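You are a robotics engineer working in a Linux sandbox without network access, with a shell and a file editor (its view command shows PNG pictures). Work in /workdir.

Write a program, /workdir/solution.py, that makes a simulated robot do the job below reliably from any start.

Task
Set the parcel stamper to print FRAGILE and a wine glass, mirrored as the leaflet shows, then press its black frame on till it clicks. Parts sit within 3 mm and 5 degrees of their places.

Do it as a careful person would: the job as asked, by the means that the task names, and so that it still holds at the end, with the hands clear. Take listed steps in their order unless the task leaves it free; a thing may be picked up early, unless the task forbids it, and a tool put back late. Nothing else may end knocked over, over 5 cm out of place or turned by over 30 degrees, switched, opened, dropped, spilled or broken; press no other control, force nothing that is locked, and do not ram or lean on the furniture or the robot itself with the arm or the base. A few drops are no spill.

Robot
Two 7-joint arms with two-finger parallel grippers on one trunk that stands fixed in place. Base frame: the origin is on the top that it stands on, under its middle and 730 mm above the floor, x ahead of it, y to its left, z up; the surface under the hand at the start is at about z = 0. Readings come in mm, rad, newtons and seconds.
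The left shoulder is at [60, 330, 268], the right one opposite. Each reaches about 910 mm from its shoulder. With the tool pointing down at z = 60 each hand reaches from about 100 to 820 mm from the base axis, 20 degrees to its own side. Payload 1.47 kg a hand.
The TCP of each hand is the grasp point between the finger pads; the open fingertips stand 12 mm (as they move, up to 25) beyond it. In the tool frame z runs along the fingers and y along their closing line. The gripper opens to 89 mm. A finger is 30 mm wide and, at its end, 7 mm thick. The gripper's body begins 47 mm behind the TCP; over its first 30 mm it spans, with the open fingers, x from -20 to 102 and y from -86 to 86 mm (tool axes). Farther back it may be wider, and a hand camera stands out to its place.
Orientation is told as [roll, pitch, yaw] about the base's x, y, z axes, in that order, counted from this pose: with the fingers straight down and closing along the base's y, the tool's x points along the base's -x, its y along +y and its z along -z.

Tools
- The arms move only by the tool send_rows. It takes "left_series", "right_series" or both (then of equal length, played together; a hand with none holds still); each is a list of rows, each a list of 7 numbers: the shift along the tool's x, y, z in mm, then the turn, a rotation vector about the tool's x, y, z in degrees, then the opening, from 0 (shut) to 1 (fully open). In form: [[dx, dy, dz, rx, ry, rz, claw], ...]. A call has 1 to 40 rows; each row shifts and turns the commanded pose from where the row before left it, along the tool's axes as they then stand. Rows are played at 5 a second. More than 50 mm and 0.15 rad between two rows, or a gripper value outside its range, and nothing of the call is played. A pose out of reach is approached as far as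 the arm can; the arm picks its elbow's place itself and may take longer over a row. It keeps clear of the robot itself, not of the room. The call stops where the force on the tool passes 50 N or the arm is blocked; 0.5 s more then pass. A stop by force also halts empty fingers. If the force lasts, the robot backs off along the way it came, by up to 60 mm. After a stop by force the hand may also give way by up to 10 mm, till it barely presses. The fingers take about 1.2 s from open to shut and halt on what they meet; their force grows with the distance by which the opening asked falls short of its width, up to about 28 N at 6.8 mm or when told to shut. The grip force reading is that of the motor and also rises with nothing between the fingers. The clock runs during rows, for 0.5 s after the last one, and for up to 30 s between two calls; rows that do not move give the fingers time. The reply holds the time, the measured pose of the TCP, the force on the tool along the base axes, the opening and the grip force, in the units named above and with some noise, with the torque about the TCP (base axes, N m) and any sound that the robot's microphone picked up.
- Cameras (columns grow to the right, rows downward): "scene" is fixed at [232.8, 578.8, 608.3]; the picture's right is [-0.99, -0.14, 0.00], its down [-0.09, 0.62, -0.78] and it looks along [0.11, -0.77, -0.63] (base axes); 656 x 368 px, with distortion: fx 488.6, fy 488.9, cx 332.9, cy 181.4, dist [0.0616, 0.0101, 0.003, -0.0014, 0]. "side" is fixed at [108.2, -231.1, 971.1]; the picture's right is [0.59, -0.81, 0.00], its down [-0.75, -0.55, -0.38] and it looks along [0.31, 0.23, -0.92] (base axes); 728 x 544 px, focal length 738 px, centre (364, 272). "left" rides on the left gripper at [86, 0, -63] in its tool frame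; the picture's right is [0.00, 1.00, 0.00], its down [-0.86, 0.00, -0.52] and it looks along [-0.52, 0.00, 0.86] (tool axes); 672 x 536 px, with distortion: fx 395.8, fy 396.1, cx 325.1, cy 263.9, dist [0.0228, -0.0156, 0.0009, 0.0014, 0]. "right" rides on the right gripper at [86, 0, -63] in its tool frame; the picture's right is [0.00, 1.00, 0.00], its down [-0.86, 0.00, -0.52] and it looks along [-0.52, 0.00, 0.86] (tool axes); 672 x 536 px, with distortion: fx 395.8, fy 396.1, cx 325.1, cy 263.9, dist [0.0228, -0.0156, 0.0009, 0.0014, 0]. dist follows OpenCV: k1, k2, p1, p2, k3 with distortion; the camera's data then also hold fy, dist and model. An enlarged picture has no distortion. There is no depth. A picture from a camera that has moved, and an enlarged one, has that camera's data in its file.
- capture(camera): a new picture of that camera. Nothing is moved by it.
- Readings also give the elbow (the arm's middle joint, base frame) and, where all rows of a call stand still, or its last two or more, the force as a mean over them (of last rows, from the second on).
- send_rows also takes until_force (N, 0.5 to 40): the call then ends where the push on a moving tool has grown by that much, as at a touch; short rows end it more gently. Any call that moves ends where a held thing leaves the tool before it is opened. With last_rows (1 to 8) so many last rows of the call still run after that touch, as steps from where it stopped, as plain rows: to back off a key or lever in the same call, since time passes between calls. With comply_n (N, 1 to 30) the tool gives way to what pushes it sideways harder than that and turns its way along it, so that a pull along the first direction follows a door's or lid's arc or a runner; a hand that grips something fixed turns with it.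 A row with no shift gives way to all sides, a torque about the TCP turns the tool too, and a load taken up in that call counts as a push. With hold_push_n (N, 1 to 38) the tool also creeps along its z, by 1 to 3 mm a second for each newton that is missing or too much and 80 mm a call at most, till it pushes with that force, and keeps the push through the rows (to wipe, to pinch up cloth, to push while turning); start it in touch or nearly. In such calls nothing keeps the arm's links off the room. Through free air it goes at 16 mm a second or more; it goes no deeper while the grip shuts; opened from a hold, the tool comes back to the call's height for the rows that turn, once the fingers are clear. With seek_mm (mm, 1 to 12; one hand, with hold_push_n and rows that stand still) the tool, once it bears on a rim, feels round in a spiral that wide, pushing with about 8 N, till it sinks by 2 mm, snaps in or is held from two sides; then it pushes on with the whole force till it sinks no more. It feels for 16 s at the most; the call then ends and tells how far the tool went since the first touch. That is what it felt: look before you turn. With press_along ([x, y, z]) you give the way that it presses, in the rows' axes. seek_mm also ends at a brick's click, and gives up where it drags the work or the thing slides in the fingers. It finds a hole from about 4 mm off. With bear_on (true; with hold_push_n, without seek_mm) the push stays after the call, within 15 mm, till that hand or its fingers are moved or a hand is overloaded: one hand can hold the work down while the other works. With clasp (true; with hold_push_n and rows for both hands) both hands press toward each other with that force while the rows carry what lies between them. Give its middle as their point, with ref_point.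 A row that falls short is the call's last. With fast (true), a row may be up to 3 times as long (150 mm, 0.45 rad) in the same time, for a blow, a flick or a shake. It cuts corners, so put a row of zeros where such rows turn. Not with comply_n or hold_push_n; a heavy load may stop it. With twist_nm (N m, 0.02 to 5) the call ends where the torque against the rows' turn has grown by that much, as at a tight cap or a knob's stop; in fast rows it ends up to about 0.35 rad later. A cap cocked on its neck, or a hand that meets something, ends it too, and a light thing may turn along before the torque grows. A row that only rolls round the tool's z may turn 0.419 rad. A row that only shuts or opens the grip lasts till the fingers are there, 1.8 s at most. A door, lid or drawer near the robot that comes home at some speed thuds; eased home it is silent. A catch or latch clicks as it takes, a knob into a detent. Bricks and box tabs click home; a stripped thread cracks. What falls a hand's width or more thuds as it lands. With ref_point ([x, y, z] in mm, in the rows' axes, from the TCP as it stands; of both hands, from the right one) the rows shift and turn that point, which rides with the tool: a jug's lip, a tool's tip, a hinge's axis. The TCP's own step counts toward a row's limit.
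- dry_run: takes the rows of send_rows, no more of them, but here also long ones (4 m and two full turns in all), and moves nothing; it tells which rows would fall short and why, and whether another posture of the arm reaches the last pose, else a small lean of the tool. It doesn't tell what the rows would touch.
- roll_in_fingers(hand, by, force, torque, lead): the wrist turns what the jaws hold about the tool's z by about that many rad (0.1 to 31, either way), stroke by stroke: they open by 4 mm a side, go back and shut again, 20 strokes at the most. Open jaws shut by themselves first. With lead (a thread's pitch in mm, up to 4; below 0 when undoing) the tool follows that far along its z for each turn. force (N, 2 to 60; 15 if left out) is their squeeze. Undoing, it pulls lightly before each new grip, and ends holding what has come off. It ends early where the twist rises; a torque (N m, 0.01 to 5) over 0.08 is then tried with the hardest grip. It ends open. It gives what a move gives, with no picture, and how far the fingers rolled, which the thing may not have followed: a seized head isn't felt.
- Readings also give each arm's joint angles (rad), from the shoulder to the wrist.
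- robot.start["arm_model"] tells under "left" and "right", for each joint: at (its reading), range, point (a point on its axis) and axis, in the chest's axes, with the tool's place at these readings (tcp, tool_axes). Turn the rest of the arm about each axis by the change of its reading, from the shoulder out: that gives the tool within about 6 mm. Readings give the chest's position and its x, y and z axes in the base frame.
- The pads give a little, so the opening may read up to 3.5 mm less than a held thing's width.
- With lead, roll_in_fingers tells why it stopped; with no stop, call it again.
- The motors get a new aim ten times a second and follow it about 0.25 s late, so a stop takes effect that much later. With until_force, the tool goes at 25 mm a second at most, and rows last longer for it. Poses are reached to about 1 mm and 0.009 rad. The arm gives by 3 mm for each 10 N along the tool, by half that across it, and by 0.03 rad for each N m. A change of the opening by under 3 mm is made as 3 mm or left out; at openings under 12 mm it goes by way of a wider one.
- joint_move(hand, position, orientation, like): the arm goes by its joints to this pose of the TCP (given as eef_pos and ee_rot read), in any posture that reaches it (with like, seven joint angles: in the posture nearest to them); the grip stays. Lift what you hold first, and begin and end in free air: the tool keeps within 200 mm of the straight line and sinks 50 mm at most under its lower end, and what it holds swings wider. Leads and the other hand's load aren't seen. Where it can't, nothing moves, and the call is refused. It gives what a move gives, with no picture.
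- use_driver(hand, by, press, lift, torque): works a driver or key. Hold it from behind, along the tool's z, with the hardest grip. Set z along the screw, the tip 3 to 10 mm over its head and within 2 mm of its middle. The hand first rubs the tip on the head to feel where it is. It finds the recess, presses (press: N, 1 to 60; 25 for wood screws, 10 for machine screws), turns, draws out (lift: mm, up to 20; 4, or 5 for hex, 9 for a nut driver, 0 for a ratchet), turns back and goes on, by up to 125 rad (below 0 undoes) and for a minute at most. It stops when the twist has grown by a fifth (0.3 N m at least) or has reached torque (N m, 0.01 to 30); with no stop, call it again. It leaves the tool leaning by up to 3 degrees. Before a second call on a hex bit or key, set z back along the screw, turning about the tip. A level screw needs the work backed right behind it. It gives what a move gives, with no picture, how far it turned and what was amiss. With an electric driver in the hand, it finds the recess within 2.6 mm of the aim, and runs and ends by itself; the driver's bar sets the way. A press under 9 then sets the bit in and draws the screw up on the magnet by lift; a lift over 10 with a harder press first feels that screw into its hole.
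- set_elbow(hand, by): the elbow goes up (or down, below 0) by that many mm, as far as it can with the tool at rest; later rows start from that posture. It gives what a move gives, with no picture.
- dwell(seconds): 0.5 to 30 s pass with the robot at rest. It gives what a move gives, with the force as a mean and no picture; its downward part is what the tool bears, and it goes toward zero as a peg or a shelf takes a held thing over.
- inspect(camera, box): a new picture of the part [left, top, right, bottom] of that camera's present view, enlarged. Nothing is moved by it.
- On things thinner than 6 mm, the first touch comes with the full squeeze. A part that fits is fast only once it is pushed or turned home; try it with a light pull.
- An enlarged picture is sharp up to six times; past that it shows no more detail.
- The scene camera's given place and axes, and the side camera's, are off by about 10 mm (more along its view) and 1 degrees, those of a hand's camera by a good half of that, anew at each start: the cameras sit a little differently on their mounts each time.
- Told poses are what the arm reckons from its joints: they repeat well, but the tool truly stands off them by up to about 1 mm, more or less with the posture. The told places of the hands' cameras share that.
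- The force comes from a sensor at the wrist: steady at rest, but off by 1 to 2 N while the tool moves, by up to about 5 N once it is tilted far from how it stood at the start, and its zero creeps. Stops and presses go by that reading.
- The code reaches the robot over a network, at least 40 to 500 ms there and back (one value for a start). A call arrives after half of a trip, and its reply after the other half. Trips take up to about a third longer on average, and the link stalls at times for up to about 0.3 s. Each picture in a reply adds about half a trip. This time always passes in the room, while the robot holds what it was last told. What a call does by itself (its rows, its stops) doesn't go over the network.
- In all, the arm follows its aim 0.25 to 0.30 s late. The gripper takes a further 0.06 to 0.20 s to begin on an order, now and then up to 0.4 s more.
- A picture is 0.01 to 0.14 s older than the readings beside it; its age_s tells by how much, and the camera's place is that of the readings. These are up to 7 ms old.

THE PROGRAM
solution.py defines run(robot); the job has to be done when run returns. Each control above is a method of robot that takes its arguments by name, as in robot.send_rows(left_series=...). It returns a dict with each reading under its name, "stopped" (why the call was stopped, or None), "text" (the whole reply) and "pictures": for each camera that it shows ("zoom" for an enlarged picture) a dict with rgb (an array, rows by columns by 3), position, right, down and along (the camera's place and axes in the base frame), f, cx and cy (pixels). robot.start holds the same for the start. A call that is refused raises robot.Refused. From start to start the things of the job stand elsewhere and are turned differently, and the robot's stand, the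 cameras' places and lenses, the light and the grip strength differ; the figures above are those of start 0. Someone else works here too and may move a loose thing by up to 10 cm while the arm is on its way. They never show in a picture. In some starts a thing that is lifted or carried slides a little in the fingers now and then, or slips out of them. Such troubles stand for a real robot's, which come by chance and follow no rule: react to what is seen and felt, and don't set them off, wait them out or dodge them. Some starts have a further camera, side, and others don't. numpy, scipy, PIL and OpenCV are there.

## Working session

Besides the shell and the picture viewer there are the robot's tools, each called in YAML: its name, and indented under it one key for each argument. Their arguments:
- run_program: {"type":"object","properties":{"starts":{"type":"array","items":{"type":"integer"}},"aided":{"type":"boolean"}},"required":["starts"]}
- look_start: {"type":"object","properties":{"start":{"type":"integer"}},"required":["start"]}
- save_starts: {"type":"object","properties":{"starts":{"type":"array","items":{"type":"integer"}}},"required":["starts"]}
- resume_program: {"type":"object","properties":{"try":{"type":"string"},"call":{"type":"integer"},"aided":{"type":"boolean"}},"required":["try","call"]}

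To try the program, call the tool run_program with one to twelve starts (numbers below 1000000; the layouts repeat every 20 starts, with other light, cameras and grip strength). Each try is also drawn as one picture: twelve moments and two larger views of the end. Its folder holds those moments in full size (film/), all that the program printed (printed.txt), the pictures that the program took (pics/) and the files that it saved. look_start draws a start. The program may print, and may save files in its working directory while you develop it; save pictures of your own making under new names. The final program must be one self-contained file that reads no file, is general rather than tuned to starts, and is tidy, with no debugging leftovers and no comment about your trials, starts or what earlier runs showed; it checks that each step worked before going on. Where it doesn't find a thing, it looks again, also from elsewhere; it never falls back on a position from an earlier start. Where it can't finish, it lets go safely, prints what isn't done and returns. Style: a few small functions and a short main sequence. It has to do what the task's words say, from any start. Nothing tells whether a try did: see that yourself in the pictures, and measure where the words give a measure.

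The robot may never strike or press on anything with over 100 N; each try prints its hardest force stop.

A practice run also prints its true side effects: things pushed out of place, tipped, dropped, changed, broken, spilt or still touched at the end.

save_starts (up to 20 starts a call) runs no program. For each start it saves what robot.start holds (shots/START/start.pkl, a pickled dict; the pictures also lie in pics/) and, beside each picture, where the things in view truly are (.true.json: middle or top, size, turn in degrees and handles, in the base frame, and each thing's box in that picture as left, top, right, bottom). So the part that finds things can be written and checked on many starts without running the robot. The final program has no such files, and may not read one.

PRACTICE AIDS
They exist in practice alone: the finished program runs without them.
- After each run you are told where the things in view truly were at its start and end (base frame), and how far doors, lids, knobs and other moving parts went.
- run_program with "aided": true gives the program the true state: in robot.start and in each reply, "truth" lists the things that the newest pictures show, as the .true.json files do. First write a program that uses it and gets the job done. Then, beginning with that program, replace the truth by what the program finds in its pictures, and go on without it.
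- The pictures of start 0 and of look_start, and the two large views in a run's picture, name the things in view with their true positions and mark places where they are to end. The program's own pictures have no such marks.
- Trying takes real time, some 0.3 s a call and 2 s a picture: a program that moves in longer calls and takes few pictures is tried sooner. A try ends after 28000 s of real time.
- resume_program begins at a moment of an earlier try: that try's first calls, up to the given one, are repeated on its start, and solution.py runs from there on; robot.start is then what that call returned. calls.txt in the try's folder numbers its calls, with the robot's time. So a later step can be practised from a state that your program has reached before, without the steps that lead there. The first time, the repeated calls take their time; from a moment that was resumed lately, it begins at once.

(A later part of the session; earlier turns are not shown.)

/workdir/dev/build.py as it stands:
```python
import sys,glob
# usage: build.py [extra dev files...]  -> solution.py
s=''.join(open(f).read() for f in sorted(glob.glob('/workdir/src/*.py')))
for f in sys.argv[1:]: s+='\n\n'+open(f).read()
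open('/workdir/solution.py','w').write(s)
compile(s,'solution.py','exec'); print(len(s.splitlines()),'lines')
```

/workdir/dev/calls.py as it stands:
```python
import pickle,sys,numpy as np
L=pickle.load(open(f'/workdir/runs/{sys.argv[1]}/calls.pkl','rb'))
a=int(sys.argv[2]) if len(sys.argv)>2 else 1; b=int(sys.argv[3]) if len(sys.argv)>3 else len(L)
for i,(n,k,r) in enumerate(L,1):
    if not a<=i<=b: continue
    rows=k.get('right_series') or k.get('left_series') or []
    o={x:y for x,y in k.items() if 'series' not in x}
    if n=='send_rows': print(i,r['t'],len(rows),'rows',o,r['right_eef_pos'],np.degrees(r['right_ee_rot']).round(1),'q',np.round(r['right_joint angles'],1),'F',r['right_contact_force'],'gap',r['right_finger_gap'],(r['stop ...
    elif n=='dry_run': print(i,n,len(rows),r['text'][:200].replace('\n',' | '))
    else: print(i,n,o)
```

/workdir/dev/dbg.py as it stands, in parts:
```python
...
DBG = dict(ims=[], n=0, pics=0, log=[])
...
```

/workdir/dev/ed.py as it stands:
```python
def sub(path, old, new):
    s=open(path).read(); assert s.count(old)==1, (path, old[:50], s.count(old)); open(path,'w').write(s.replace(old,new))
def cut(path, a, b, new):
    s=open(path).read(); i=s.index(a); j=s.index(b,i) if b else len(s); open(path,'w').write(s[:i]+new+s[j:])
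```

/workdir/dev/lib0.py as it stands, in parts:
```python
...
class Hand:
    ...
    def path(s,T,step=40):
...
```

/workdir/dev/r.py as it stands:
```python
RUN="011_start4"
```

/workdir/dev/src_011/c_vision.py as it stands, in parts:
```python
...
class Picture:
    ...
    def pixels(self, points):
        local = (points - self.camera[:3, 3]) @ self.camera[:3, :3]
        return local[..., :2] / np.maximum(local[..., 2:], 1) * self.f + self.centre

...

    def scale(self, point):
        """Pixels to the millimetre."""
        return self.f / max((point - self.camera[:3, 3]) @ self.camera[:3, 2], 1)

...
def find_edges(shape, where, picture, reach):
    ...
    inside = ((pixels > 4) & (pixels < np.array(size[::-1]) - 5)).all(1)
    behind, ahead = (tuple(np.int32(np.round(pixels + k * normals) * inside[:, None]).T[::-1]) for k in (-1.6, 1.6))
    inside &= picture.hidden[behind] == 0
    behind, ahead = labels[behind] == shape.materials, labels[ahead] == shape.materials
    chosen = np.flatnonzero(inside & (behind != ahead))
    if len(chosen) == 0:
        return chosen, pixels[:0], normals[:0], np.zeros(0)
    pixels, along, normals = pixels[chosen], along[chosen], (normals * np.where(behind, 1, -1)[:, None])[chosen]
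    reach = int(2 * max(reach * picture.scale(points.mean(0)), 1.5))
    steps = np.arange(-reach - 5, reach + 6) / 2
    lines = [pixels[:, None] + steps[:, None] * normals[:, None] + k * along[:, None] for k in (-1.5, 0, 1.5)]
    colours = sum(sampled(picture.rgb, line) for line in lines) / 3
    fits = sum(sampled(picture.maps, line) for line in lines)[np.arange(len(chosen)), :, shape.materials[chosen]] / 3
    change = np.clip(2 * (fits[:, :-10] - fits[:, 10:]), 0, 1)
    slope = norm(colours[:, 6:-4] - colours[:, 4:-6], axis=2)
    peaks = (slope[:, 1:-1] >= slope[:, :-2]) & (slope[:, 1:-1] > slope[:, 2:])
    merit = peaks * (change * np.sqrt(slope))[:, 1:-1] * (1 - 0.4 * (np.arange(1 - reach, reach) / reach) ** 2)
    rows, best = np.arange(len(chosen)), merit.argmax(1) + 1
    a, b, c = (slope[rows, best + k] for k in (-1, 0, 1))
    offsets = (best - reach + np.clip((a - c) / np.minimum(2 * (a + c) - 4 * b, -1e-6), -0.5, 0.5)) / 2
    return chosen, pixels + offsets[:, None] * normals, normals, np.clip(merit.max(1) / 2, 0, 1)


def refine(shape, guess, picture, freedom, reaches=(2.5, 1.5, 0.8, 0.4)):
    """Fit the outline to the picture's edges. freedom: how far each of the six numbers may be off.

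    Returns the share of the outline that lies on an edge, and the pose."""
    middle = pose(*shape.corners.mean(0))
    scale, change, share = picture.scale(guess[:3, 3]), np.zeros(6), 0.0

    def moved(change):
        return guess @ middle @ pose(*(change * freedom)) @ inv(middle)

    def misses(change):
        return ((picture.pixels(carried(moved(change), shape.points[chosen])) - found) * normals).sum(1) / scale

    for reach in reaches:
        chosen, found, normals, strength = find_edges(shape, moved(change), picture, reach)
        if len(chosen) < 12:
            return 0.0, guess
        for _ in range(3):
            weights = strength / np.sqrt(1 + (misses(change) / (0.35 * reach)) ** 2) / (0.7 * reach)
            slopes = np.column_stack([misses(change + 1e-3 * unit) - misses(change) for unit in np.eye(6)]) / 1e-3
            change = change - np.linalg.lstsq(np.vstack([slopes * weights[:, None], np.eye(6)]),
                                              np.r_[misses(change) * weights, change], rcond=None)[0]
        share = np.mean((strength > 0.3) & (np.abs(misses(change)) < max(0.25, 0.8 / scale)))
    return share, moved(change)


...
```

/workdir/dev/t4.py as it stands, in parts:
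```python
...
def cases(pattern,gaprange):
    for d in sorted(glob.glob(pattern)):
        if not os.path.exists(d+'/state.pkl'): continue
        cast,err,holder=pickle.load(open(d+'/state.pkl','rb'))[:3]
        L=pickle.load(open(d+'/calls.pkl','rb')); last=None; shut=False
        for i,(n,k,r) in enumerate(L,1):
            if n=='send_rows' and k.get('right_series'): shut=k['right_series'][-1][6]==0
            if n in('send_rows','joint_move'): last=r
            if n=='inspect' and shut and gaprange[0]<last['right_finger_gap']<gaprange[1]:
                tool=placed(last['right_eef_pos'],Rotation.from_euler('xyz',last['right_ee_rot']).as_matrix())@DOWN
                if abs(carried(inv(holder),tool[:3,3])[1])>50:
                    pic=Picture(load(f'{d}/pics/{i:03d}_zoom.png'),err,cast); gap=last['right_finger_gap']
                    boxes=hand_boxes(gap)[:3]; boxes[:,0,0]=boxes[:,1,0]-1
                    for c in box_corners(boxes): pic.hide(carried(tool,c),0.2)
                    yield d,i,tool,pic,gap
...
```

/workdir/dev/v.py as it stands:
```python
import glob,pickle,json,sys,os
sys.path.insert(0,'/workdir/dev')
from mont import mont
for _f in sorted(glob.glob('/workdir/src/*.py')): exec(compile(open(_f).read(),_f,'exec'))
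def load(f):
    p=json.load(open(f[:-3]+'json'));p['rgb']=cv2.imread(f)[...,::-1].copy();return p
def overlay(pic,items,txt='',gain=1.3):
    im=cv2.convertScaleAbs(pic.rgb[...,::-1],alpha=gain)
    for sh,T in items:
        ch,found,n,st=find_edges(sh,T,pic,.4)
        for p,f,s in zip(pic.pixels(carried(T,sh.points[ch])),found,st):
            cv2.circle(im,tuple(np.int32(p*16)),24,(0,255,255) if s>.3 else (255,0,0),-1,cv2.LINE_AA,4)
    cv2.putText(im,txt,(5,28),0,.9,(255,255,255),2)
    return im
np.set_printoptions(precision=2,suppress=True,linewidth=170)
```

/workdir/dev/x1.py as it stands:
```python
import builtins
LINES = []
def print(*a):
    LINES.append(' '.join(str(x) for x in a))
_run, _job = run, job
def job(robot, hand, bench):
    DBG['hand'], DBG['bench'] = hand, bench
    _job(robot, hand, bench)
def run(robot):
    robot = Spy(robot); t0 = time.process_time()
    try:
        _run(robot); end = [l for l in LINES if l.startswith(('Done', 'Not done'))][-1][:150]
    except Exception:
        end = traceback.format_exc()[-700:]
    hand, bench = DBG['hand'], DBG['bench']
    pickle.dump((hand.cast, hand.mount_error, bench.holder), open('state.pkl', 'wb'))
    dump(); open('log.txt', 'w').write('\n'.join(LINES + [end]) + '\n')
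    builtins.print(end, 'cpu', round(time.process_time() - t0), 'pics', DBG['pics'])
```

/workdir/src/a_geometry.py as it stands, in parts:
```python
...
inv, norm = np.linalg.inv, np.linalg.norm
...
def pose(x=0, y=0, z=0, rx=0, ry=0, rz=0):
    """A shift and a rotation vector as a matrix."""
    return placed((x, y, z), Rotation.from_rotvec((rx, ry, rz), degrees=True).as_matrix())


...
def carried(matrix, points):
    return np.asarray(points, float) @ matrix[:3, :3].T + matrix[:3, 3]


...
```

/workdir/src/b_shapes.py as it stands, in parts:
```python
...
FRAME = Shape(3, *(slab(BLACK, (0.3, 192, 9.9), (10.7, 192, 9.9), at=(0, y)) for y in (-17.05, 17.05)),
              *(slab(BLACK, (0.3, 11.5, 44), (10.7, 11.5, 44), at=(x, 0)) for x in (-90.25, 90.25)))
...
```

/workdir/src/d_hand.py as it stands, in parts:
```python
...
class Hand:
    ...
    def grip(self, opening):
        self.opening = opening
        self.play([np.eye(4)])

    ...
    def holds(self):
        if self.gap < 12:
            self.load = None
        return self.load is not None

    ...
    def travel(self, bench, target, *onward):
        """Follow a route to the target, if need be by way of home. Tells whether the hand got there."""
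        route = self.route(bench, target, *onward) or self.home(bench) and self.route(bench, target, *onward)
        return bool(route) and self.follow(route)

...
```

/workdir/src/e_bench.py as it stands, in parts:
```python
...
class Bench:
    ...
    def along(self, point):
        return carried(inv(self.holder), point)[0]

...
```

```bash
cd /workdir && ls runs/011_start11/pics | head -12; ls runs/011_start11/pics | wc -l; sed -n 1,14p runs/011_start11/calls.txt; python3 dev/calls.py 011_start11 1 10 | cut -c1-100; cat dev/t3.py
```

```text
000_left.json
000_left.png
000_right.json
000_right.png
000_scene.json
000_scene.png
000_side.json
000_side.png
006_zoom.json
006_zoom.png
009_zoom.json
009_zoom.png
136
1 0.1 s dry_run
2 3.4 s send_rows
3 3.5 s dry_run
4 6.7 s send_rows
5 6.9 s inspect
6 7.5 s dry_run
7 10.5 s send_rows
8 10.7 s inspect
9 11.2 s dry_run
10 14.3 s send_rows
11 14.4 s inspect
12 14.9 s dry_run
13 18.0 s send_rows
14 18.1 s inspect
1 dry_run 7 every row is in reach
2 3.4 12 rows {} [365.1, -142.3, 310.8] [0. 0. 0.] q [ 1.1 -0.5 -0.4  2.2 -0.2  1.4 -2.4] F [0.1, 0.
3 dry_run 7 every row is in reach
4 6.7 12 rows {} [349.5, -207.0, 337.2] [  0.   21.  -89.9] q [ 0.7 -0.7 -0.4  2.4  0.1  1.3 -1.2] F
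5 inspect {'camera': 'right', 'box': [0, 0, 672, 536]}
6 dry_run 7 every row is in reach
7 10.5 12 rows {} [374.4, -183.1, 157.0] [ 0.1 -4.   0.2] q [ 1.  -0.4 -0.5  2.6 -0.3  0.8 -2.4] F [
8 inspect {'camera': 'right', 'box': [0, 0, 672, 536]}
9 dry_run 7 every row is in reach
10 14.3 12 rows {} [363.3, -233.7, 147.5] [  0.2  -4.1 -90.5] q [ 0.7 -0.4 -0.3  2.7 -0.2  0.9 -1. ]
import sys; sys.path.insert(0,'/workdir/dev')
from v import *
ims=[]
for run in sys.argv[1:]:
    fs=sorted(glob.glob(f'/workdir/runs/{run}/pics/*zoom.png'))[:5]
    shots=[load(f) for f in fs]
    tints = tint(shots[0]["rgb"]).reshape(-1, 2)
    cast = np.median(tints[tints[:, 0] < np.percentile(tints[:, 0], 10) + 0.08], 0) - (-0.26, -0.17)
    pic=Picture(shots[0],np.eye(4),cast); middle=np.array([350,-150,6])
    where = search(BOARD, [pose(*middle, rz=yaw) for yaw in range(-150, -29, 5)], pic, 240, 4)[0][1]
    share,where=fit_holder(pic,where); sh=[share]
    sight=[(shots[0],inv(pic.camera)@where)]; ims.append(overlay(pic,[(HOLDER,where)]))
    err,holder=solve_mount(sight,where)
    for s in shots[1:]:
        pic=Picture(s,err,cast); share,where=fit_holder(pic,holder); sh.append(share); ims.append(overlay(pic,[(HOLDER,where)]))
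        sight.append((s,inv(pic.camera)@where)); err,holder=solve_mount(sight,holder)
    pics=[Picture(s,err,cast) for s in shots]
    fits=[refine(HOLDER,holder,p,LOOSE/4) for p in pics]
    print(run,np.array(sh),numbers(err),numbers(holder)[[0,1,5]],np.array([f[0] for f in fits]),np.array([norm(f[1][:3,3]-holder[:3,3]) for f in fits]))
mont(ims,'/workdir/dev/m1.png',5,0.45)
```

```bash
cd /workdir && sed -i 's/{i:03d}_zoom/{i+1:03d}_zoom/' dev/t4.py && python3 dev/t4.py
```

```text
Traceback (most recent call last):
  File "/workdir/dev/t4.py", line 23, in <module>
    for d,i,tool,pic,gap in cases('/workdir/runs/01[14]_start*',(42,46)):
                            ~~~~~^^^^^^^^^^^^^^^^^^^^^^^^^^^^^^^^^^^^^^^
  File "/workdir/dev/t4.py", line 16, in cases
    pic=Picture(load(f'{d}/pics/{i+1:03d}_zoom.png'),err,cast); gap=last['right_finger_gap']
                ~~~~^^^^^^^^^^^^^^^^^^^^^^^^^^^^^^^^
  File "<string>", line 6, in load
FileNotFoundError: [Errno 2] No such file or directory: '/workdir/runs/011_start11/pics/231_zoom.json'
```

```bash
cd /workdir && ls runs/011_start11/pics | grep png | tr '\n' ' '; echo; grep inspect runs/011_start11/calls.txt | awk '{print $1}' | tr '\n' ' '
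```

```text
000_left.png 000_right.png 000_scene.png 000_side.png 006_zoom.png 009_zoom.png 013_zoom.png 016_zoom.png 020_zoom.png 024_zoom.png 027_zoom.png 028_zoom.png 029_zoom.png 030_zoom.png 031_zoom.png 033_zoom.png 034_zoom.png 038_zoom.png 039_zoom.png 040_zoom.png 041_zoom.png 042_zoom.png 043_zoom.png 051_zoom.png 061_zoom.png 064_zoom.png 073_zoom.png 078_zoom.png 088_zoom.png 091_zoom.png 100_zoom.png 105_zoom.png 115_zoom.png 118_zoom.png 128_zoom.png 132_zoom.png 141_zoom.png 144_zoom.png 153_zoom.png 157_zoom.png 166_zoom.png 169_zoom.png 177_zoom.png 182_zoom.png 190_zoom.png 194_zoom.png 203_zoom.png 208_zoom.png 216_zoom.png 219_zoom.png 227_zoom.png 232_zoom.png 241_zoom.png 244_zoom.png 252_zoom.png 256_zoom.png 265_zoom.png 268_zoom.png 276_zoom.png 296_zoom.png 297_zoom.png 298_zoom.png 299_zoom.png 300_zoom.png 301_zoom.png 302_zoom.png 303_zoom.png 304_zoom.png 
5 8 11 14 17 20 23 24 25 26 27 28 29 32 33 34 35 36 37 43 51 54 61 65 73 76 84 88 96 99 107 111 119 122 129 133 141 144 151 155 163 166 174 178 186 189 196 200 208 211 218 222 230 233 240 259 260 261 262 263 264 265 266 267 
```

```bash
cd /workdir && python3 - <<'E'
import sys; sys.path.insert(0,'/workdir/dev')
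from ed import sub
sub('dev/t4.py',"last=None; shut=False","last=None; shut=False; files=dict(zip([i for i,c in enumerate(L,1) if c[0]=='inspect'],sorted(glob.glob(d+'/pics/*zoom.png'))))")
sub('dev/t4.py',"load(f'{d}/pics/{i+1:03d}_zoom.png')","load(files[i])")
E
python3 dev/t4.py
```

```text
011_start11 230 0.76 [-0.02 -0.62 26.07  0.21] 0.76 [-0.02 -0.62 26.05  0.23] 0.76 [-0.02 -0.62 26.06  0.22] 0.4s
011_start12 260 0.76 [-2.36  0.45 26.88 -0.13] 0.76 [-2.38  0.45 26.89 -0.14] 0.76 [-2.31  0.45 26.87 -0.13] 0.4s
011_start14 248 0.78 [ 0.66 -0.43 26.6   0.07] 0.78 [-2.61 -0.43 26.7  -0.11] 0.78 [ 0.66 -0.43 26.6   0.07] 0.4s
011_start19 289 0.73 [-1.16 -0.14 26.75  0.19] 0.73 [-1.19 -0.14 26.76  0.19] 0.74 [-1.   -0.14 26.74  0.2 ] 0.5s
/011_start2 540 0.79 [ 1.74 -0.09 29.42  0.63] 0.79 [ 1.74 -0.09 29.43  0.63] 0.79 [ 1.74 -0.09 29.43  0.63] 0.4s
/011_start3 229 0.75 [-0.39  0.49 28.56  0.01] 0.76 [-0.44  0.49 28.57 -0.  ] 0.75 [-0.22  0.49 28.55  0.03] 0.4s
/011_start4 232 0.79 [-2.24 -0.35 29.16  0.47] 0.78 [-2.33 -0.35 29.16  0.45] 0.78 [-2.24 -0.35 29.16  0.48] 0.4s
/011_start6 227 0.8 [-0.59  0.18 27.06  0.28] 0.8 [-0.59  0.18 27.06  0.28] 0.8 [-0.59  0.18 27.07  0.28] 0.4s
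/011_start7 257 0.81 [-0.52 -0.93 26.9   0.13] 0.81 [-0.54 -0.93 26.9   0.13] 0.81 [-0.54 -0.93 26.91  0.13] 0.4s
/014_start1 253 0.72 [-1.07 -0.21 26.58  0.09] 0.72 [-1.07 -0.22 26.58  0.09] 0.72 [-1.07 -0.22 26.58  0.09] 0.4s
014_start17 344 0.8 [-0.06  0.42 27.66  0.18] 0.81 [-0.06  0.42 27.65  0.18] 0.81 [-0.06  0.42 27.66  0.18] 0.4s
/014_start5 329 0.77 [-5.96 -0.42 26.66 -0.2 ] 0.77 [-6.96 -0.42 26.67 -0.19] 0.77 [-1.96 -0.4  26.65 -0.19] 0.4s
/014_start5 340 0.7 [ 0.8  -0.58 25.87  5.19] 0.71 [ 0.8  -0.58 25.87  5.19] 0.7 [ 0.79 -0.58 25.87  5.19] 0.4s
/014_start5 352 0.76 [ 0.97 -0.03 25.11 10.72] 0.76 [ 0.97 -0.03 25.1  10.72] 0.76 [ 0.97 -0.03 25.11 10.72] 0.4s
/014_start5 377 0.77 [-5.99  0.19 27.1  -0.07] 0.76 [-3.99  0.19 27.11 -0.06] 0.77 [-1.99  0.2  27.1  -0.06] 0.5s
/014_start5 388 0.72 [ 0.93 -0.16 26.26  5.41] 0.72 [ 0.93 -0.16 26.26  5.41] 0.72 [ 0.93 -0.16 26.25  5.42] 0.4s
/014_start5 400 0.79 [ 1.29 -0.11 31.96 10.8 ] 0.79 [ 1.29 -0.11 31.96 10.8 ] 0.78 [-0.32 -0.11 31.67 10.78] 0.4s
/014_start9 334 0.78 [ 0.08  0.58 26.96  0.04] 0.78 [ 0.04  0.58 26.97  0.02] 0.78 [ 1.25  0.58 26.9   0.14] 0.4s
```

```bash
cd /workdir && cp -r src dev/src_014 && python3 - <<'E'
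import sys; sys.path.insert(0,'/workdir/dev')
from ed import sub
p='src/c_vision.py'
sub(p,'''    def scale(self, point):
        """Pixels to the millimetre."""
        return self.f / max((point - self.camera[:3, 3]) @ self.camera[:3, 2], 1)''','''    def scale(self, points):
        """Pixels to the millimetre."""
        return self.f / np.maximum((points - self.camera[:3, 3]) @ self.camera[:3, 2], 1)''')
sub(p,'''    reach = int(2 * max(reach * picture.scale(points.mean(0)), 1.5))
    steps = np.arange(-reach - 5, reach + 6) / 2
    lines = [pixels[:, None] + steps[:, None] * normals[:, None] + k * along[:, None] for k in (-1.5, 0, 1.5)]
''','''    scale = picture.scale(points.mean(0))
    reach, across = int(2 * max(reach * scale, 1.5)), normals * np.maximum(picture.scale(points[chosen]) / scale, 1)[:, None]
    steps = np.arange(-reach - 5, reach + 6) / 2
    lines = [pixels[:, None] + steps[:, None] * across[:, None] + k * along[:, None] for k in (-1.5, 0, 1.5)]
''')
sub(p,'''pixels + offsets[:, None] * normals, normals,''','''pixels + offsets[:, None] * across, normals,''')
sub(p,'''    scale, change, share = picture.scale(guess[:3, 3]), np.zeros(6), 0.0
''','''    scales, change, share = picture.scale(carried(guess, shape.points)), np.zeros(6), 0.0
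''')
sub(p,'''* normals).sum(1) / scale
''','''* normals).sum(1) / scales[chosen]
''')
sub(p,'''        share = np.mean((strength > 0.3) & (np.abs(misses(change)) < max(0.25, 0.8 / scale)))
''','''        met = (strength > 0.3) & (np.abs(misses(change)) < np.maximum(0.25, 0.8 / scales[chosen]))
        share = np.average(met, weights=scales[chosen])
''')
E
python3 dev/t4.py
```

```text
011_start11 230 0.79 [-0.06 -0.63 26.03  0.29] 0.79 [-0.06 -0.63 26.03  0.29] 0.8 [-0.07 -0.63 26.03  0.29] 0.5s
011_start12 260 0.75 [-2.29  0.45 26.89 -0.1 ] 0.75 [-2.3   0.45 26.9  -0.11] 0.75 [-2.23  0.45 26.89 -0.09] 0.4s
011_start14 248 0.81 [ 0.65 -0.43 26.64  0.09] 0.81 [ 0.66 -0.43 26.65  0.07] 0.81 [ 0.66 -0.43 26.66  0.06] 0.4s
011_start19 289 0.75 [-1.01 -0.15 26.75  0.23] 0.75 [-1.08 -0.15 26.76  0.22] 0.76 [-1.06 -0.15 26.75  0.23] 0.5s
/011_start2 540 0.8 [ 1.72 -0.08 29.49  0.67] 0.8 [ 1.71 -0.08 29.49  0.67] 0.8 [ 1.72 -0.08 29.49  0.67] 0.5s
/011_start3 229 0.76 [-0.19  0.49 28.58  0.07] 0.76 [-0.27  0.49 28.59  0.06] 0.76 [-0.24  0.49 28.58  0.07] 0.5s
/011_start4 232 0.8 [-2.29 -0.35 29.25  0.53] 0.79 [-2.32 -0.35 29.24  0.52] 0.79 [-2.31 -0.35 29.25  0.52] 0.5s
/011_start6 227 0.83 [-0.6   0.18 27.11  0.32] 0.83 [-0.61  0.18 27.11  0.32] 0.83 [-0.6   0.18 27.11  0.32] 0.4s
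/011_start7 257 0.82 [-0.54 -0.93 26.91  0.17] 0.82 [-0.54 -0.93 26.91  0.17] 0.82 [-0.54 -0.93 26.9   0.17] 0.5s
/014_start1 253 0.75 [-1.08 -0.22 26.59  0.14] 0.74 [-1.07 -0.22 26.61  0.12] 0.74 [-1.08 -0.22 26.59  0.14] 0.5s
014_start17 344 0.8 [-0.1   0.42 27.67  0.24] 0.8 [-0.1   0.42 27.66  0.25] 0.81 [-0.1   0.42 27.67  0.26] 0.5s
/014_start5 329 0.78 [ 0.79 -0.4  26.63 -0.15] 0.78 [ 0.79 -0.4  26.63 -0.15] 0.78 [ 0.8  -0.4  26.63 -0.15] 0.5s
/014_start5 340 0.73 [-0.05 -0.58 25.78  5.21] 0.73 [-0.05 -0.58 25.78  5.21] 0.72 [ 0.8  -0.58 25.86  5.22] 0.5s
/014_start5 352 0.76 [ 0.97 -0.03 25.1  10.77] 0.76 [ 0.97 -0.03 25.09 10.77] 0.76 [ 0.97 -0.03 25.09 10.77] 0.5s
/014_start5 377 0.78 [ 0.77  0.2  27.09 -0.02] 0.78 [ 0.76  0.2  27.09 -0.01] 0.78 [ 0.77  0.2  27.09 -0.01] 0.5s
/014_start5 388 0.74 [ 0.93 -0.16 26.25  5.45] 0.74 [ 0.93 -0.16 26.26  5.44] 0.73 [ 0.93 -0.16 26.26  5.45] 0.5s
/014_start5 400 0.79 [-0.3  -0.11 31.66 10.83] 0.79 [-0.3  -0.11 31.66 10.83] 0.79 [-0.3  -0.11 31.66 10.83] 0.4s
/014_start9 334 0.78 [ 1.25  0.58 26.94  0.1 ] 0.79 [ 1.23  0.58 26.92  0.14] 0.79 [ 1.25  0.58 26.95  0.09] 0.5s
```

```bash
cd /workdir && python3 dev/t3.py 014_start5 014_start17 014_start1 014_start9 011_start2 011_start14 && cat > dev/x4.py <<'E'
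_ml = measure_load
DROPPED = set()
def measure_load(hand, bench, name):
    if name not in DROPPED and hand.holds():
        DROPPED.add(name)
        rng = DBG.setdefault('rng', np.random.default_rng(int(abs(hand.robot.start['right_eef_pos'][0]) * 10) + SEED))
        shape, held = hand.load
        if shape is FRAME:
            target = bench.holder @ pose(rng.uniform(-20, 20), rng.uniform(-45, 45), 40, rz=rng.uniform(-8, 8) + 180 * (held[0, 0] < 0)) @ pose(rx=180)
        else:
            base = bench.holder if rng.random() < .75 or 'frame' not in bench.things else bench.things['frame'][1]
            at = carried(base, (rng.uniform(-105, 105), rng.uniform(-32, 32), 40))
            target = pose(*at - hand.aim[:3, 3]) @ hand.aim
        hand.travel(bench, target)
        print('DROP', name, 'at', carried(inv(bench.holder) @ hand.tool @ held, (0, 0, 14)).round(), 'call', hand.robot.calls)
        hand.grip(hand.gap + 12); hand.grip(0); hand.holds()
        return False
    return _ml(hand, bench, name)
E
echo 'SEED=0' > dev/r.py; python3 dev/build.py dev/dbg.py dev/r.py dev/x4.py dev/x1.py
```

```text
014_start5 [0.8  0.83 0.9  0.84 0.89] [-2.26 -4.59  9.59 -0.34  0.13  0.52] [ 361.11 -181.69  -89.76] [0.79 0.82 0.9  0.84 0.89] [1.21 0.48 0.26 0.79 0.15]
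014_start17 [0.75 0.85 0.91 0.84 0.91] [ 1.23 -0.84 -2.65 -0.22  0.08 -0.08] [ 362.05 -230.25  -89.65] [0.74 0.85 0.91 0.84 0.91] [0.94 0.23 0.12 0.25 0.1 ]
014_start1 [0.74 0.84 0.91 0.81 0.91] [ 5.56  1.33  1.72  0.17 -0.17 -0.44] [361.8  -79.47 -90.14] [0.75 0.84 0.91 0.81 0.91] [1.24 0.33 0.04 0.55 0.27]
014_start9 [0.76 0.84 0.92 0.81 0.92] [-1.28 -2.03  0.06  0.    0.09 -0.56] [ 361.09 -180.43  -89.86] [0.76 0.84 0.92 0.82 0.92] [1.52 0.48 0.27 0.62 0.38]
011_start2 [0.77 0.81 0.89 0.82 0.9 ] [-4.32  4.72 -3.05 -0.35  0.33  0.36] [ 361.79 -180.12  -89.97] [0.77 0.81 0.89 0.82 0.9 ] [0.96 0.04 0.07 0.32 0.2 ]
011_start14 [0.76 0.82 0.91 0.87 0.91] [-0.46  0.72  0.47  0.48 -0.3   0.19] [ 362.72 -130.89  -90.15] [0.74 0.82 0.91 0.87 0.91] [0.65 0.18 0.07 0.49 0.13]
1075 lines
```

run_program:
  starts: [0,8,10,18]

```text
start 0: the program ran to its end; ended at 1028 s after 618 calls; force stops 0; side effects: none; picture: runs/015_start0/film.png
truly, at the start (base frame, mm): letter f block middle [473.0, 25.0, 21.0], turned -63.0 degrees; letter r block middle [374.0, -379.0, 21.0], turned 67.0 degrees; letter a block middle [476.0, 189.0, 21.0], turned 98.0 degrees; letter g block middle [492.0, -314.0, 21.0], turned -1.0 degrees; letter i block middle [398.0, 127.0, 21.0], turned 175.0 degrees; letter l block middle [242.0, -436.0, 21.0], turned 180.0 degrees; letter e block middle [331.0, 42.0, 21.0], turned -140.0 degrees; wine glass block middle [329.0, -257.0, 21.0], turned -69.0 degrees; retaining frame middle [462.0, -130.0, 12.0], turned -90.0 degrees; type holder middle [362.0, -130.0, 19.0], turned -90.0 degrees; leaflet middle [649.0, -121.0, 133.0], turned -91.0 degrees; green work board middle [372.0, -130.0, 9.0], turned -90.0 degrees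; letter o block middle [302.0, 100.0, 21.0], turned -94.0 degrees; orange t-shirt middle [340.0, 391.0, 31.0], its own corners (two of the hem, then the upper outer ends) [[353.0, 357.0, 7.0], [357.0, 384.0, 1.0], [425.0, 449.0, 1.0], [238.0, 363.0, 1.0]], the middle of its top edge [322.0, 435.0, 2.0], 21% lying open; letter t block middle [277.0, -280.0, 21.0], turned -87.0 degrees; letter p block middle [432.0, -360.0, 21.0], turned 94.0 degrees
truly, at the end (base frame, mm): letter f block middle [361.0, -203.0, 35.0], turned -90.0 degrees; letter r block middle [361.0, -182.0, 35.0], turned -90.0 degrees; letter a block middle [361.0, -161.0, 35.0], turned -90.0 degrees; letter g block middle [361.0, -140.0, 35.0], turned -91.0 degrees; letter i block middle [287.0, -130.0, 21.0], turned 0.0 degrees; letter e block middle [331.0, 42.0, 21.0], turned -140.0 degrees; wine glass block middle [329.0, -257.0, 21.0], turned -69.0 degrees; retaining frame middle [462.0, -130.0, 12.0], turned -90.0 degrees; type holder middle [361.0, -129.0, 19.0], turned -90.0 degrees; green work board middle [372.0, -130.0, 9.0], turned -90.0 degrees; letter t block middle [277.0, -280.0, 21.0], turned -87.0 degrees; leaflet middle [649.0, -121.0, 133.0], turned -91.0 degrees; red tape gun middle [251.0, 634.0, 29.0], turned 10.0 degrees; orange t-shirt middle [340.0, 391.0, 31.0], its own corners (two of the hem, then the upper outer ends) [[353.0, 357.0, 7.0], [357.0, 384.0, 1.0], [425.0, 449.0, 1.0], [238.0, 363.0, 1.0]], the middle of its top edge [322.0, 435.0, 2.0], 21% lying open; letter o block middle [302.0, 100.0, 21.0], turned -94.0 degrees
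Not done, as it found no way there; nothing moved. Still to do: I, L, E, glass, frame. cpu 97 pics 117

start 8: the program ran to its end; ended at 1104 s after 751 calls; force stops 0; side effects: none; picture: runs/015_start8/film.png
truly, at the start (base frame, mm): letter f block middle [477.0, 17.0, 21.0], turned 146.0 degrees; letter r block middle [344.0, -413.0, 21.0], turned -25.0 degrees; letter a block middle [302.0, 11.0, 21.0], turned 24.0 degrees; letter g block middle [455.0, -315.0, 21.0], turned 98.0 degrees; letter i block middle [347.0, 141.0, 21.0], turned 34.0 degrees; letter l block middle [335.0, -465.0, 21.0], turned 161.0 degrees; letter e block middle [381.0, 22.0, 21.0], turned -12.0 degrees; wine glass block middle [512.0, -310.0, 21.0], turned -51.0 degrees; retaining frame middle [460.0, -128.0, 12.0], turned -105.0 degrees; type holder middle [362.0, -180.0, 19.0], turned -90.0 degrees; green work board middle [372.0, -180.0, 9.0], turned -90.0 degrees; leaflet middle [637.0, -180.0, 133.0], turned -90.0 degrees; letter t block middle [277.0, -330.0, 21.0], turned -87.0 degrees; letter p block middle [432.0, -410.0, 21.0], turned 94.0 degrees; letter o block middle [302.0, 50.0, 21.0], turned -94.0 degrees; orange t-shirt middle [340.0, 341.0, 31.0], its own corners (two of the hem, then the upper outer ends) [[353.0, 307.0, 7.0], [357.0, 334.0, 1.0], [425.0, 399.0, 1.0], [238.0, 313.0, 1.0]], the middle of its top edge [322.0, 385.0, 2.0], 21% lying open
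truly, at the end (base frame, mm): letter f block middle [362.0, -254.0, 35.0], turned -90.0 degrees; letter r block middle [362.0, -233.0, 35.0], turned -90.0 degrees; letter a block middle [362.0, -212.0, 35.0], turned -91.0 degrees; letter g block middle [361.0, -191.0, 35.0], turned -90.0 degrees; letter i block middle [362.0, -169.0, 35.0], turned 90.0 degrees; letter l block middle [362.0, -149.0, 35.0], turned -90.0 degrees; letter e block middle [362.0, -128.0, 35.0], turned -90.0 degrees; wine glass block middle [362.0, -107.0, 35.0], turned -90.0 degrees; retaining frame middle [320.0, -177.0, 24.0], turned 90.0 degrees; type holder middle [362.0, -180.0, 19.0], turned -90.0 degrees; green work board middle [372.0, -181.0, 9.0], turned -90.0 degrees; letter t block middle [277.0, -331.0, 21.0], turned -87.0 degrees; letter p block middle [432.0, -411.0, 21.0], turned 94.0 degrees; leaflet middle [637.0, -180.0, 133.0], turned -90.0 degrees; letter o block middle [302.0, 49.0, 21.0], turned -94.0 degrees; orange t-shirt middle [340.0, 341.0, 31.0], its own corners (two of the hem, then the upper outer ends) [[353.0, 307.0, 7.0], [357.0, 334.0, 1.0], [425.0, 399.0, 1.0], [238.0, 313.0, 1.0]], the middle of its top edge [322.0, 385.0, 2.0], 21% lying open
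Not done, as frame wasn't found. Still to do: frame. cpu 120 pics 148

start 10: the program ran to its end; ended at 1217 s after 777 calls; force stops 0; side effects: none; picture: runs/015_start10/film.png
truly, at the start (base frame, mm): letter f block middle [505.0, 22.0, 21.0], turned 27.0 degrees; letter r block middle [278.0, -395.0, 21.0], turned -143.0 degrees; letter a block middle [472.0, 131.0, 21.0], turned -146.0 degrees; letter g block middle [388.0, -353.0, 21.0], turned 32.0 degrees; letter i block middle [400.0, 125.0, 21.0], turned -111.0 degrees; letter l block middle [302.0, -521.0, 21.0], turned 35.0 degrees; letter e block middle [422.0, 22.0, 21.0], turned -122.0 degrees; wine glass block middle [478.0, -376.0, 21.0], turned 159.0 degrees; retaining frame middle [470.0, -165.0, 12.0], turned -80.0 degrees; letter o block middle [302.0, 50.0, 21.0], turned -94.0 degrees; type holder middle [362.0, -180.0, 19.0], turned -90.0 degrees; green work board middle [372.0, -180.0, 9.0], turned -90.0 degrees; orange t-shirt middle [340.0, 341.0, 31.0], its own corners (two of the hem, then the upper outer ends) [[353.0, 307.0, 7.0], [357.0, 334.0, 1.0], [425.0, 399.0, 1.0], [238.0, 313.0, 1.0]], the middle of its top edge [322.0, 385.0, 2.0], 21% lying open; leaflet middle [640.0, -165.0, 133.0], turned -92.0 degrees; letter t block middle [277.0, -330.0, 21.0], turned -87.0 degrees; letter p block middle [432.0, -410.0, 21.0], turned 94.0 degrees
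truly, at the end (base frame, mm): letter f block middle [363.0, -254.0, 35.0], turned -90.0 degrees; letter r block middle [363.0, -233.0, 35.0], turned -90.0 degrees; letter a block middle [363.0, -211.0, 35.0], turned -90.0 degrees; letter g block middle [263.0, -89.0, 19.0], turned 46.0 degrees; letter i block middle [400.0, 125.0, 21.0], turned -111.0 degrees; letter l block middle [302.0, -521.0, 21.0], turned 35.0 degrees; letter e block middle [422.0, 22.0, 21.0], turned -122.0 degrees; wine glass block middle [478.0, -376.0, 21.0], turned 159.0 degrees; retaining frame middle [472.0, -164.0, 12.0], turned -82.0 degrees; type holder middle [362.0, -180.0, 19.0], turned -90.0 degrees; green work board middle [372.0, -180.0, 9.0], turned -90.0 degrees; letter t block middle [277.0, -330.0, 21.0], turned -87.0 degrees; letter p block middle [432.0, -410.0, 21.0], turned 94.0 degrees; leaflet middle [640.0, -165.0, 133.0], turned -92.0 degrees; red tape gun middle [251.0, 584.0, 29.0], turned 10.0 degrees; letter o block middle [302.0, 50.0, 21.0], turned -94.0 degrees
truly, parts that move: brown carton right bottom flap turns from 90 (shut) to 0 (open) degrees: -0 at the start, -0 to -0 on the way, -0 at the end
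Not done, as G couldn't be put in place. Still to do: G, I, L, E, glass, frame. cpu 114 pics 142

start 18: the program ran to its end; ended at 1595 s after 928 calls; force stops 0; side effects: none; picture: runs/015_start18/film.png
truly, at the start (base frame, mm): letter f block middle [460.0, 14.0, 21.0], turned 141.0 degrees; letter r block middle [438.0, -472.0, 21.0], turned -151.0 degrees; letter a block middle [274.0, 2.0, 21.0], turned -169.0 degrees; letter g block middle [327.0, -55.0, 21.0], turned -50.0 degrees; letter i block middle [416.0, 118.0, 21.0], turned -21.0 degrees; letter l block middle [291.0, -452.0, 21.0], turned 174.0 degrees; letter e block middle [326.0, -5.0, 21.0], turned 122.0 degrees; wine glass block middle [428.0, -345.0, 21.0], turned -139.0 degrees; retaining frame middle [462.0, -180.0, 12.0], turned -90.0 degrees; type holder middle [362.0, -180.0, 19.0], turned -90.0 degrees; green work board middle [372.0, -180.0, 9.0], turned -90.0 degrees; letter t block middle [277.0, -330.0, 21.0], turned -87.0 degrees; letter p block middle [432.0, -410.0, 21.0], turned 94.0 degrees; leaflet middle [648.0, -171.0, 133.0], turned -90.0 degrees; letter o block middle [302.0, 50.0, 21.0], turned -94.0 degrees; orange t-shirt middle [340.0, 341.0, 31.0], its own corners (two of the hem, then the upper outer ends) [[353.0, 307.0, 7.0], [357.0, 334.0, 1.0], [425.0, 399.0, 1.0], [238.0, 313.0, 1.0]], the middle of its top edge [322.0, 385.0, 2.0], 21% lying open
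truly, at the end (base frame, mm): letter f block middle [361.0, -254.0, 35.0], turned -90.0 degrees; letter r block middle [361.0, -233.0, 35.0], turned -90.0 degrees; letter a block middle [362.0, -212.0, 35.0], turned -90.0 degrees; letter g block middle [362.0, -191.0, 35.0], turned -89.0 degrees; letter i block middle [361.0, -170.0, 35.0], turned -90.0 degrees; letter l block middle [361.0, -149.0, 35.0], turned -90.0 degrees; letter e block middle [361.0, -128.0, 35.0], turned -90.0 degrees; wine glass block middle [361.0, -107.0, 35.0], turned -90.0 degrees; retaining frame middle [395.0, -184.0, 26.0], turned 90.0 degrees; type holder middle [361.0, -181.0, 19.0], turned -90.0 degrees; green work board middle [372.0, -180.0, 9.0], turned -90.0 degrees; letter t block middle [277.0, -330.0, 21.0], turned -87.0 degrees; letter p block middle [432.0, -410.0, 21.0], turned 94.0 degrees; leaflet middle [648.0, -171.0, 133.0], turned -90.0 degrees; orange t-shirt middle [340.0, 341.0, 31.0], its own corners (two of the hem, then the upper outer ends) [[353.0, 307.0, 7.0], [357.0, 334.0, 1.0], [425.0, 399.0, 1.0], [238.0, 313.0, 1.0]], the middle of its top edge [322.0, 385.0, 2.0], 21% lying open; letter o block middle [302.0, 50.0, 21.0], turned -94.0 degrees
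Not done, as frame wasn't found. Still to do: frame. cpu 169 pics 179
```

```bash
cd /workdir; grep -vE "holder [01]\.|first" runs/015_start0/log.txt | tail -n +13 | cut -c1-150
```

```text
   seen ['I'] q0.88 [398. 129.  21.] -5 lean 0 ov 12
pick F ('', 0, 31) t 67.7 OK gap 21.8 at [470.  32.  76.] wrist 110 call 49 ov 13
DROP F at [-60.  17.  72.] call 52
   seen ['F'] q0.71 [383. -73.  21.] -60 lean 0 ov 14
pick F ('LUMP', 120, 45) t 118.0 OK gap 33.3 at [382. -73.  89.] wrist 131 call 82 ov 14
   load False q0.71 [ 0.   -0.   52.51  0.  ] was [ 0.   -0.   52.51  0.  ] gap 33.3 ov 14
set_down [262. -84.  73.] lean 180 call 89
   seen ['F'] q0.91 [263. -87.  21.] 119 lean 0 ov 15
pick F ('', 0, 31) t 153.7 OK gap 21.8 at [266. -93.  77.] wrist -70 call 104 ov 16
   load True q0.74 [ 4.44 -0.32 39.    0.44] was [ 5.5 -0.  41.   0. ] gap 21.8 ov 17
pick R ('', 0, 31) t 190.0 OK gap 21.8 at [ 372. -383.   76.] wrist -68 call 127 ov 20
DROP R at [-96.  74.  72.] call 130
   seen ['R'] q0.85 [439. -15.  21.] 104 lean 0 ov 21
pick R ('', 0, 31) t 215.2 OK gap 21.8 at [440. -22.  77.] wrist -67 call 146 ov 22
   load True q0.74 [ 4.02  0.04 39.84  0.05] was [ 5.5 -0.  41.   0. ] gap 21.8 ov 23
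pick A ('', 1, 31) t 255.9 OK gap 21.8 at [476. 186.  77.] wrist 136 call 169 ov 26
DROP A at [-105.  -31.   73.] call 172
   seen [1] q0.87 [424. -16.  15.] 160 lean 89 ov 27
pick 1 ('', 24, 37) t 286.9 OK gap 28.1 at [424. -16.  69.] wrist 54 call 188 ov 28
   load True q0.90 [ 14.73  -0.68  24.72 -88.39] was [ 15.  -0.  24. -90.] gap 28.1 ov 29
set_down [258. -80.  79.] lean 174 call 198
   seen [2] q0.92 [264. -85.  15.] -28 lean 91 ov 30
pick 2 ('', 15, 31) t 330.4 OK gap 21.8 at [247. -70.  66.] wrist 151 call 213 ov 31
   load True q0.73 [  6.7   -0.19  43.08 -53.85] was [  1.91  -0.    41.26 -32.  ] gap 21.8 ov 32
set_down [245. -66.  43.] lean 141 call 224
   seen ['A'] q0.90 [262. -81.  21.] 134 lean 0 ov 33
pick A ('', 0, 31) t 380.9 OK gap 21.8 at [266. -86.  76.] wrist -83 call 239 ov 34
   load True q0.74 [ 4.37 -0.78 40.09  0.48] was [ 5.5 -0.  41.   0. ] gap 21.8 ov 35
   seek {} [0.68 0.21 4.42] 
pick G ('', 1, 31) t 423.8 OK gap 21.8 at [ 488. -311.   76.] wrist 144 call 263 ov 38
DROP G at [-82.  11.  73.] call 269
   seen [3] q0.88 [418. -69.  19.] 167 lean 102 ov 39
pick 3 ('', 29, 22.5) t 456.9 OK gap 18.1 at [417. -73.  70.] wrist -44 call 285 ov 40
   load True q0.71 [-13.67  -0.36  18.11 101.98] was [-12.    -0.    18.59 101.  ] gap 18.1 ov 41
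   !! call 291 t 468.7 [ 278. -116.  100.] gap 0.0  stopped in row 14 (right hand): the held thing left the tool; the commanded pose is now the measur
set_down [ 278. -116.  100.] lean 177 call 291
   seen [4] q0.87 [ 277. -150.   15.] 40 lean 89 ov 42
pick 4 ('', 19, 37) t 488.8 OK gap 28.1 at [ 272. -151.   64.] wrist 7 call 305 ov 43
   load True q0.75 [-11.35  -0.19  19.48  89.5 ] was [-10.  -0.  20.  90.] gap 28.1 ov 44
set_down [261. -82.  76.] lean 174 call 315
   seen [5] q0.92 [264. -83.  15.] -39 lean 91 ov 45
pick 5 ('', 15, 31) t 533.0 OK gap 21.8 at [248. -69.  66.] wrist 148 call 330 ov 46
   !! call 333 t 537.6 [ 272. -111.  110.] gap 0.0  stopped in row 13 (right hand): the held thing left the tool; the commanded pose is now the measur
   load False q0.85 [  1.91  -0.    41.26 -32.  ] was [  1.91  -0.    41.26 -32.  ] gap 0.0 ov 46
   seen [6] q0.96 [ 153. -160.   13.] 55 lean 179 ov 47
pick 6 ('', 30, 37) t 562.0 OK gap 28.1 at [ 166. -141.   60.] wrist 155 call 347 ov 48
   load True q0.82 [  12.21    0.16   21.89 -121.58] was [  11.24   -0.     20.34 -122.  ] gap 28.1 ov 49
set_down [295. -38.  77.] lean 153 call 358
   seen [7] q0.90 [265. -37.  15.] 12 lean 91 ov 50
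pick 7 ('', 19, 37) t 606.3 OK gap 28.1 at [270. -37.  65.] wrist -125 call 377 ov 51
   load True q0.76 [-10.57  -0.12  19.66  89.19] was [-10.  -0.  20.  90.] gap 28.1 ov 52
set_down [260. -83.  79.] lean 174 call 387
   seen [8] q0.94 [264. -84.  15.] -32 lean 91 ov 53
pick 8 ('', 15, 31) t 652.4 OK gap 21.8 at [249. -70.  66.] wrist 149 call 402 ov 54
   load True q0.67 [  6.18  -0.01  42.78 -53.66] was [  1.91  -0.    41.26 -32.  ] gap 21.8 ov 55
   !! call 409 t 670.5 [ 266. -101.  112.] gap 0.0  stopped in row 5 (right hand): the held thing left the tool; the commanded pose is now the measure
set_down [ 266. -101.  112.] lean 160 call 409
   seen [9] q0.86 [294. -69.  15.] 81 lean 90 ov 56
pick 9 ('', 19, 37) t 693.1 OK gap 28.1 at [290. -68.  65.] wrist 74 call 423 ov 57
   load False q0.09 [-10.  -0.  20.  90.] was [-10.  -0.  20.  90.] gap 21.5 ov 58
   !! call 429 t 699.5 [ 287. -139.   94.] gap 0.0  stopped in row 1 (right hand): the held thing left the tool; the commanded pose is now the measure
set_down [ 287. -139.   94.] lean 180 call 429
   seen [10] q0.85 [289. -99.  15.] -42 lean 91 ov 59
pick 10 ('', 15, 31) t 725.4 OK gap 21.8 at [288. -78.  65.] wrist 144 call 443 ov 60
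   load True q0.73 [  7.06   0.06  42.   -52.53] was [  1.91  -0.    41.26 -32.  ] gap 21.8 ov 61
set_down [244. -65.  44.] lean 141 call 454
   seen ['G'] q0.89 [262. -81.  21.] -45 lean 0 ov 62
pick G ('', 0, 31) t 777.0 OK gap 15.5 at [258. -78.  78.] wrist 81 call 469 ov 63
   !! call 471 t 777.9 [258. -77.  79.] gap 0.0  stopped in row 1 (right hand): the held thing left the tool; the commanded pose is now the measured o
   load False q0.86 [ 5.5 -0.  41.   0. ] was [ 5.5 -0.  41.   0. ] gap 0.0 ov 63
   seen ['G'] q0.89 [263. -81.  21.] -46 lean 0 ov 64
pick G ('', 0, 31) t 801.6 OK gap 21.8 at [258. -76.  77.] wrist 82 call 486 ov 65
   load True q0.69 [ 6.34 -0.08 39.46  0.42] was [ 5.5 -0.  41.   0. ] gap 21.8 ov 66
pick I ('', 0, 31) t 837.0 OK gap 21.8 at [392. 130.  77.] wrist 65 call 509 ov 69
DROP I at [ 85. 116.  72.] call 512
   seen [11] q0.81 [ 409. -202.   20.] 85 lean 172 ov 70
pick 11 ('LUMP', 17, 45) t 865.7 OK gap 18.1 at [ 415. -202.   63.] wrist 20 call 527 ov 70
   load False q0.81 [-6.   -0.   27.51  0.  ] was [-6.   -0.   27.51  0.  ] gap 18.1 ov 70
set_down [262. -77.  73.] lean 180 call 534
   seen [12] q0.94 [263. -90.  19.] 180 lean 102 ov 71
pick 12 ('', 26, 27) t 899.1 OK gap 18.1 at [262. -92.  70.] wrist 117 call 549 ov 72
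   load True q0.71 [  16.21    0.28   10.5  -112.49] was [  12.     -0.     18.59 -101.  ] gap 18.1 ov 73
set_down [250. -27.  79.] lean 162 call 559
   seen [13] q0.92 [268. -43.  19.] 45 lean 102 ov 74
pick 13 ('', 26, 27) t 936.5 OK gap 18.1 at [266. -42.  70.] wrist -82 call 574 ov 75
   load True q0.66 [  10.75   -0.01   15.56 -104.38] was [  12.     -0.     18.59 -101.  ] gap 18.1 ov 76
set_down [272. -93.  80.] lean 171 call 584
   seen [14] q0.94 [262. -81.  19.] -135 lean 102 ov 77
pick 14 ('', 16, 27) t 978.4 OK gap 18.1 at [244. -65.  66.] wrist 148 call 599 ov 78
   load True q0.69 [ 11.48  -0.19  37.83 -55.03] was [  6.4   -0.    38.08 -42.  ] gap 18.1 ov 79
Not done, as it found no way there; nothing moved. Still to do: I, L, E, glass, frame.
Not done, as it found no way there; nothing moved. Still to do: I, L, E, glass, frame.
```

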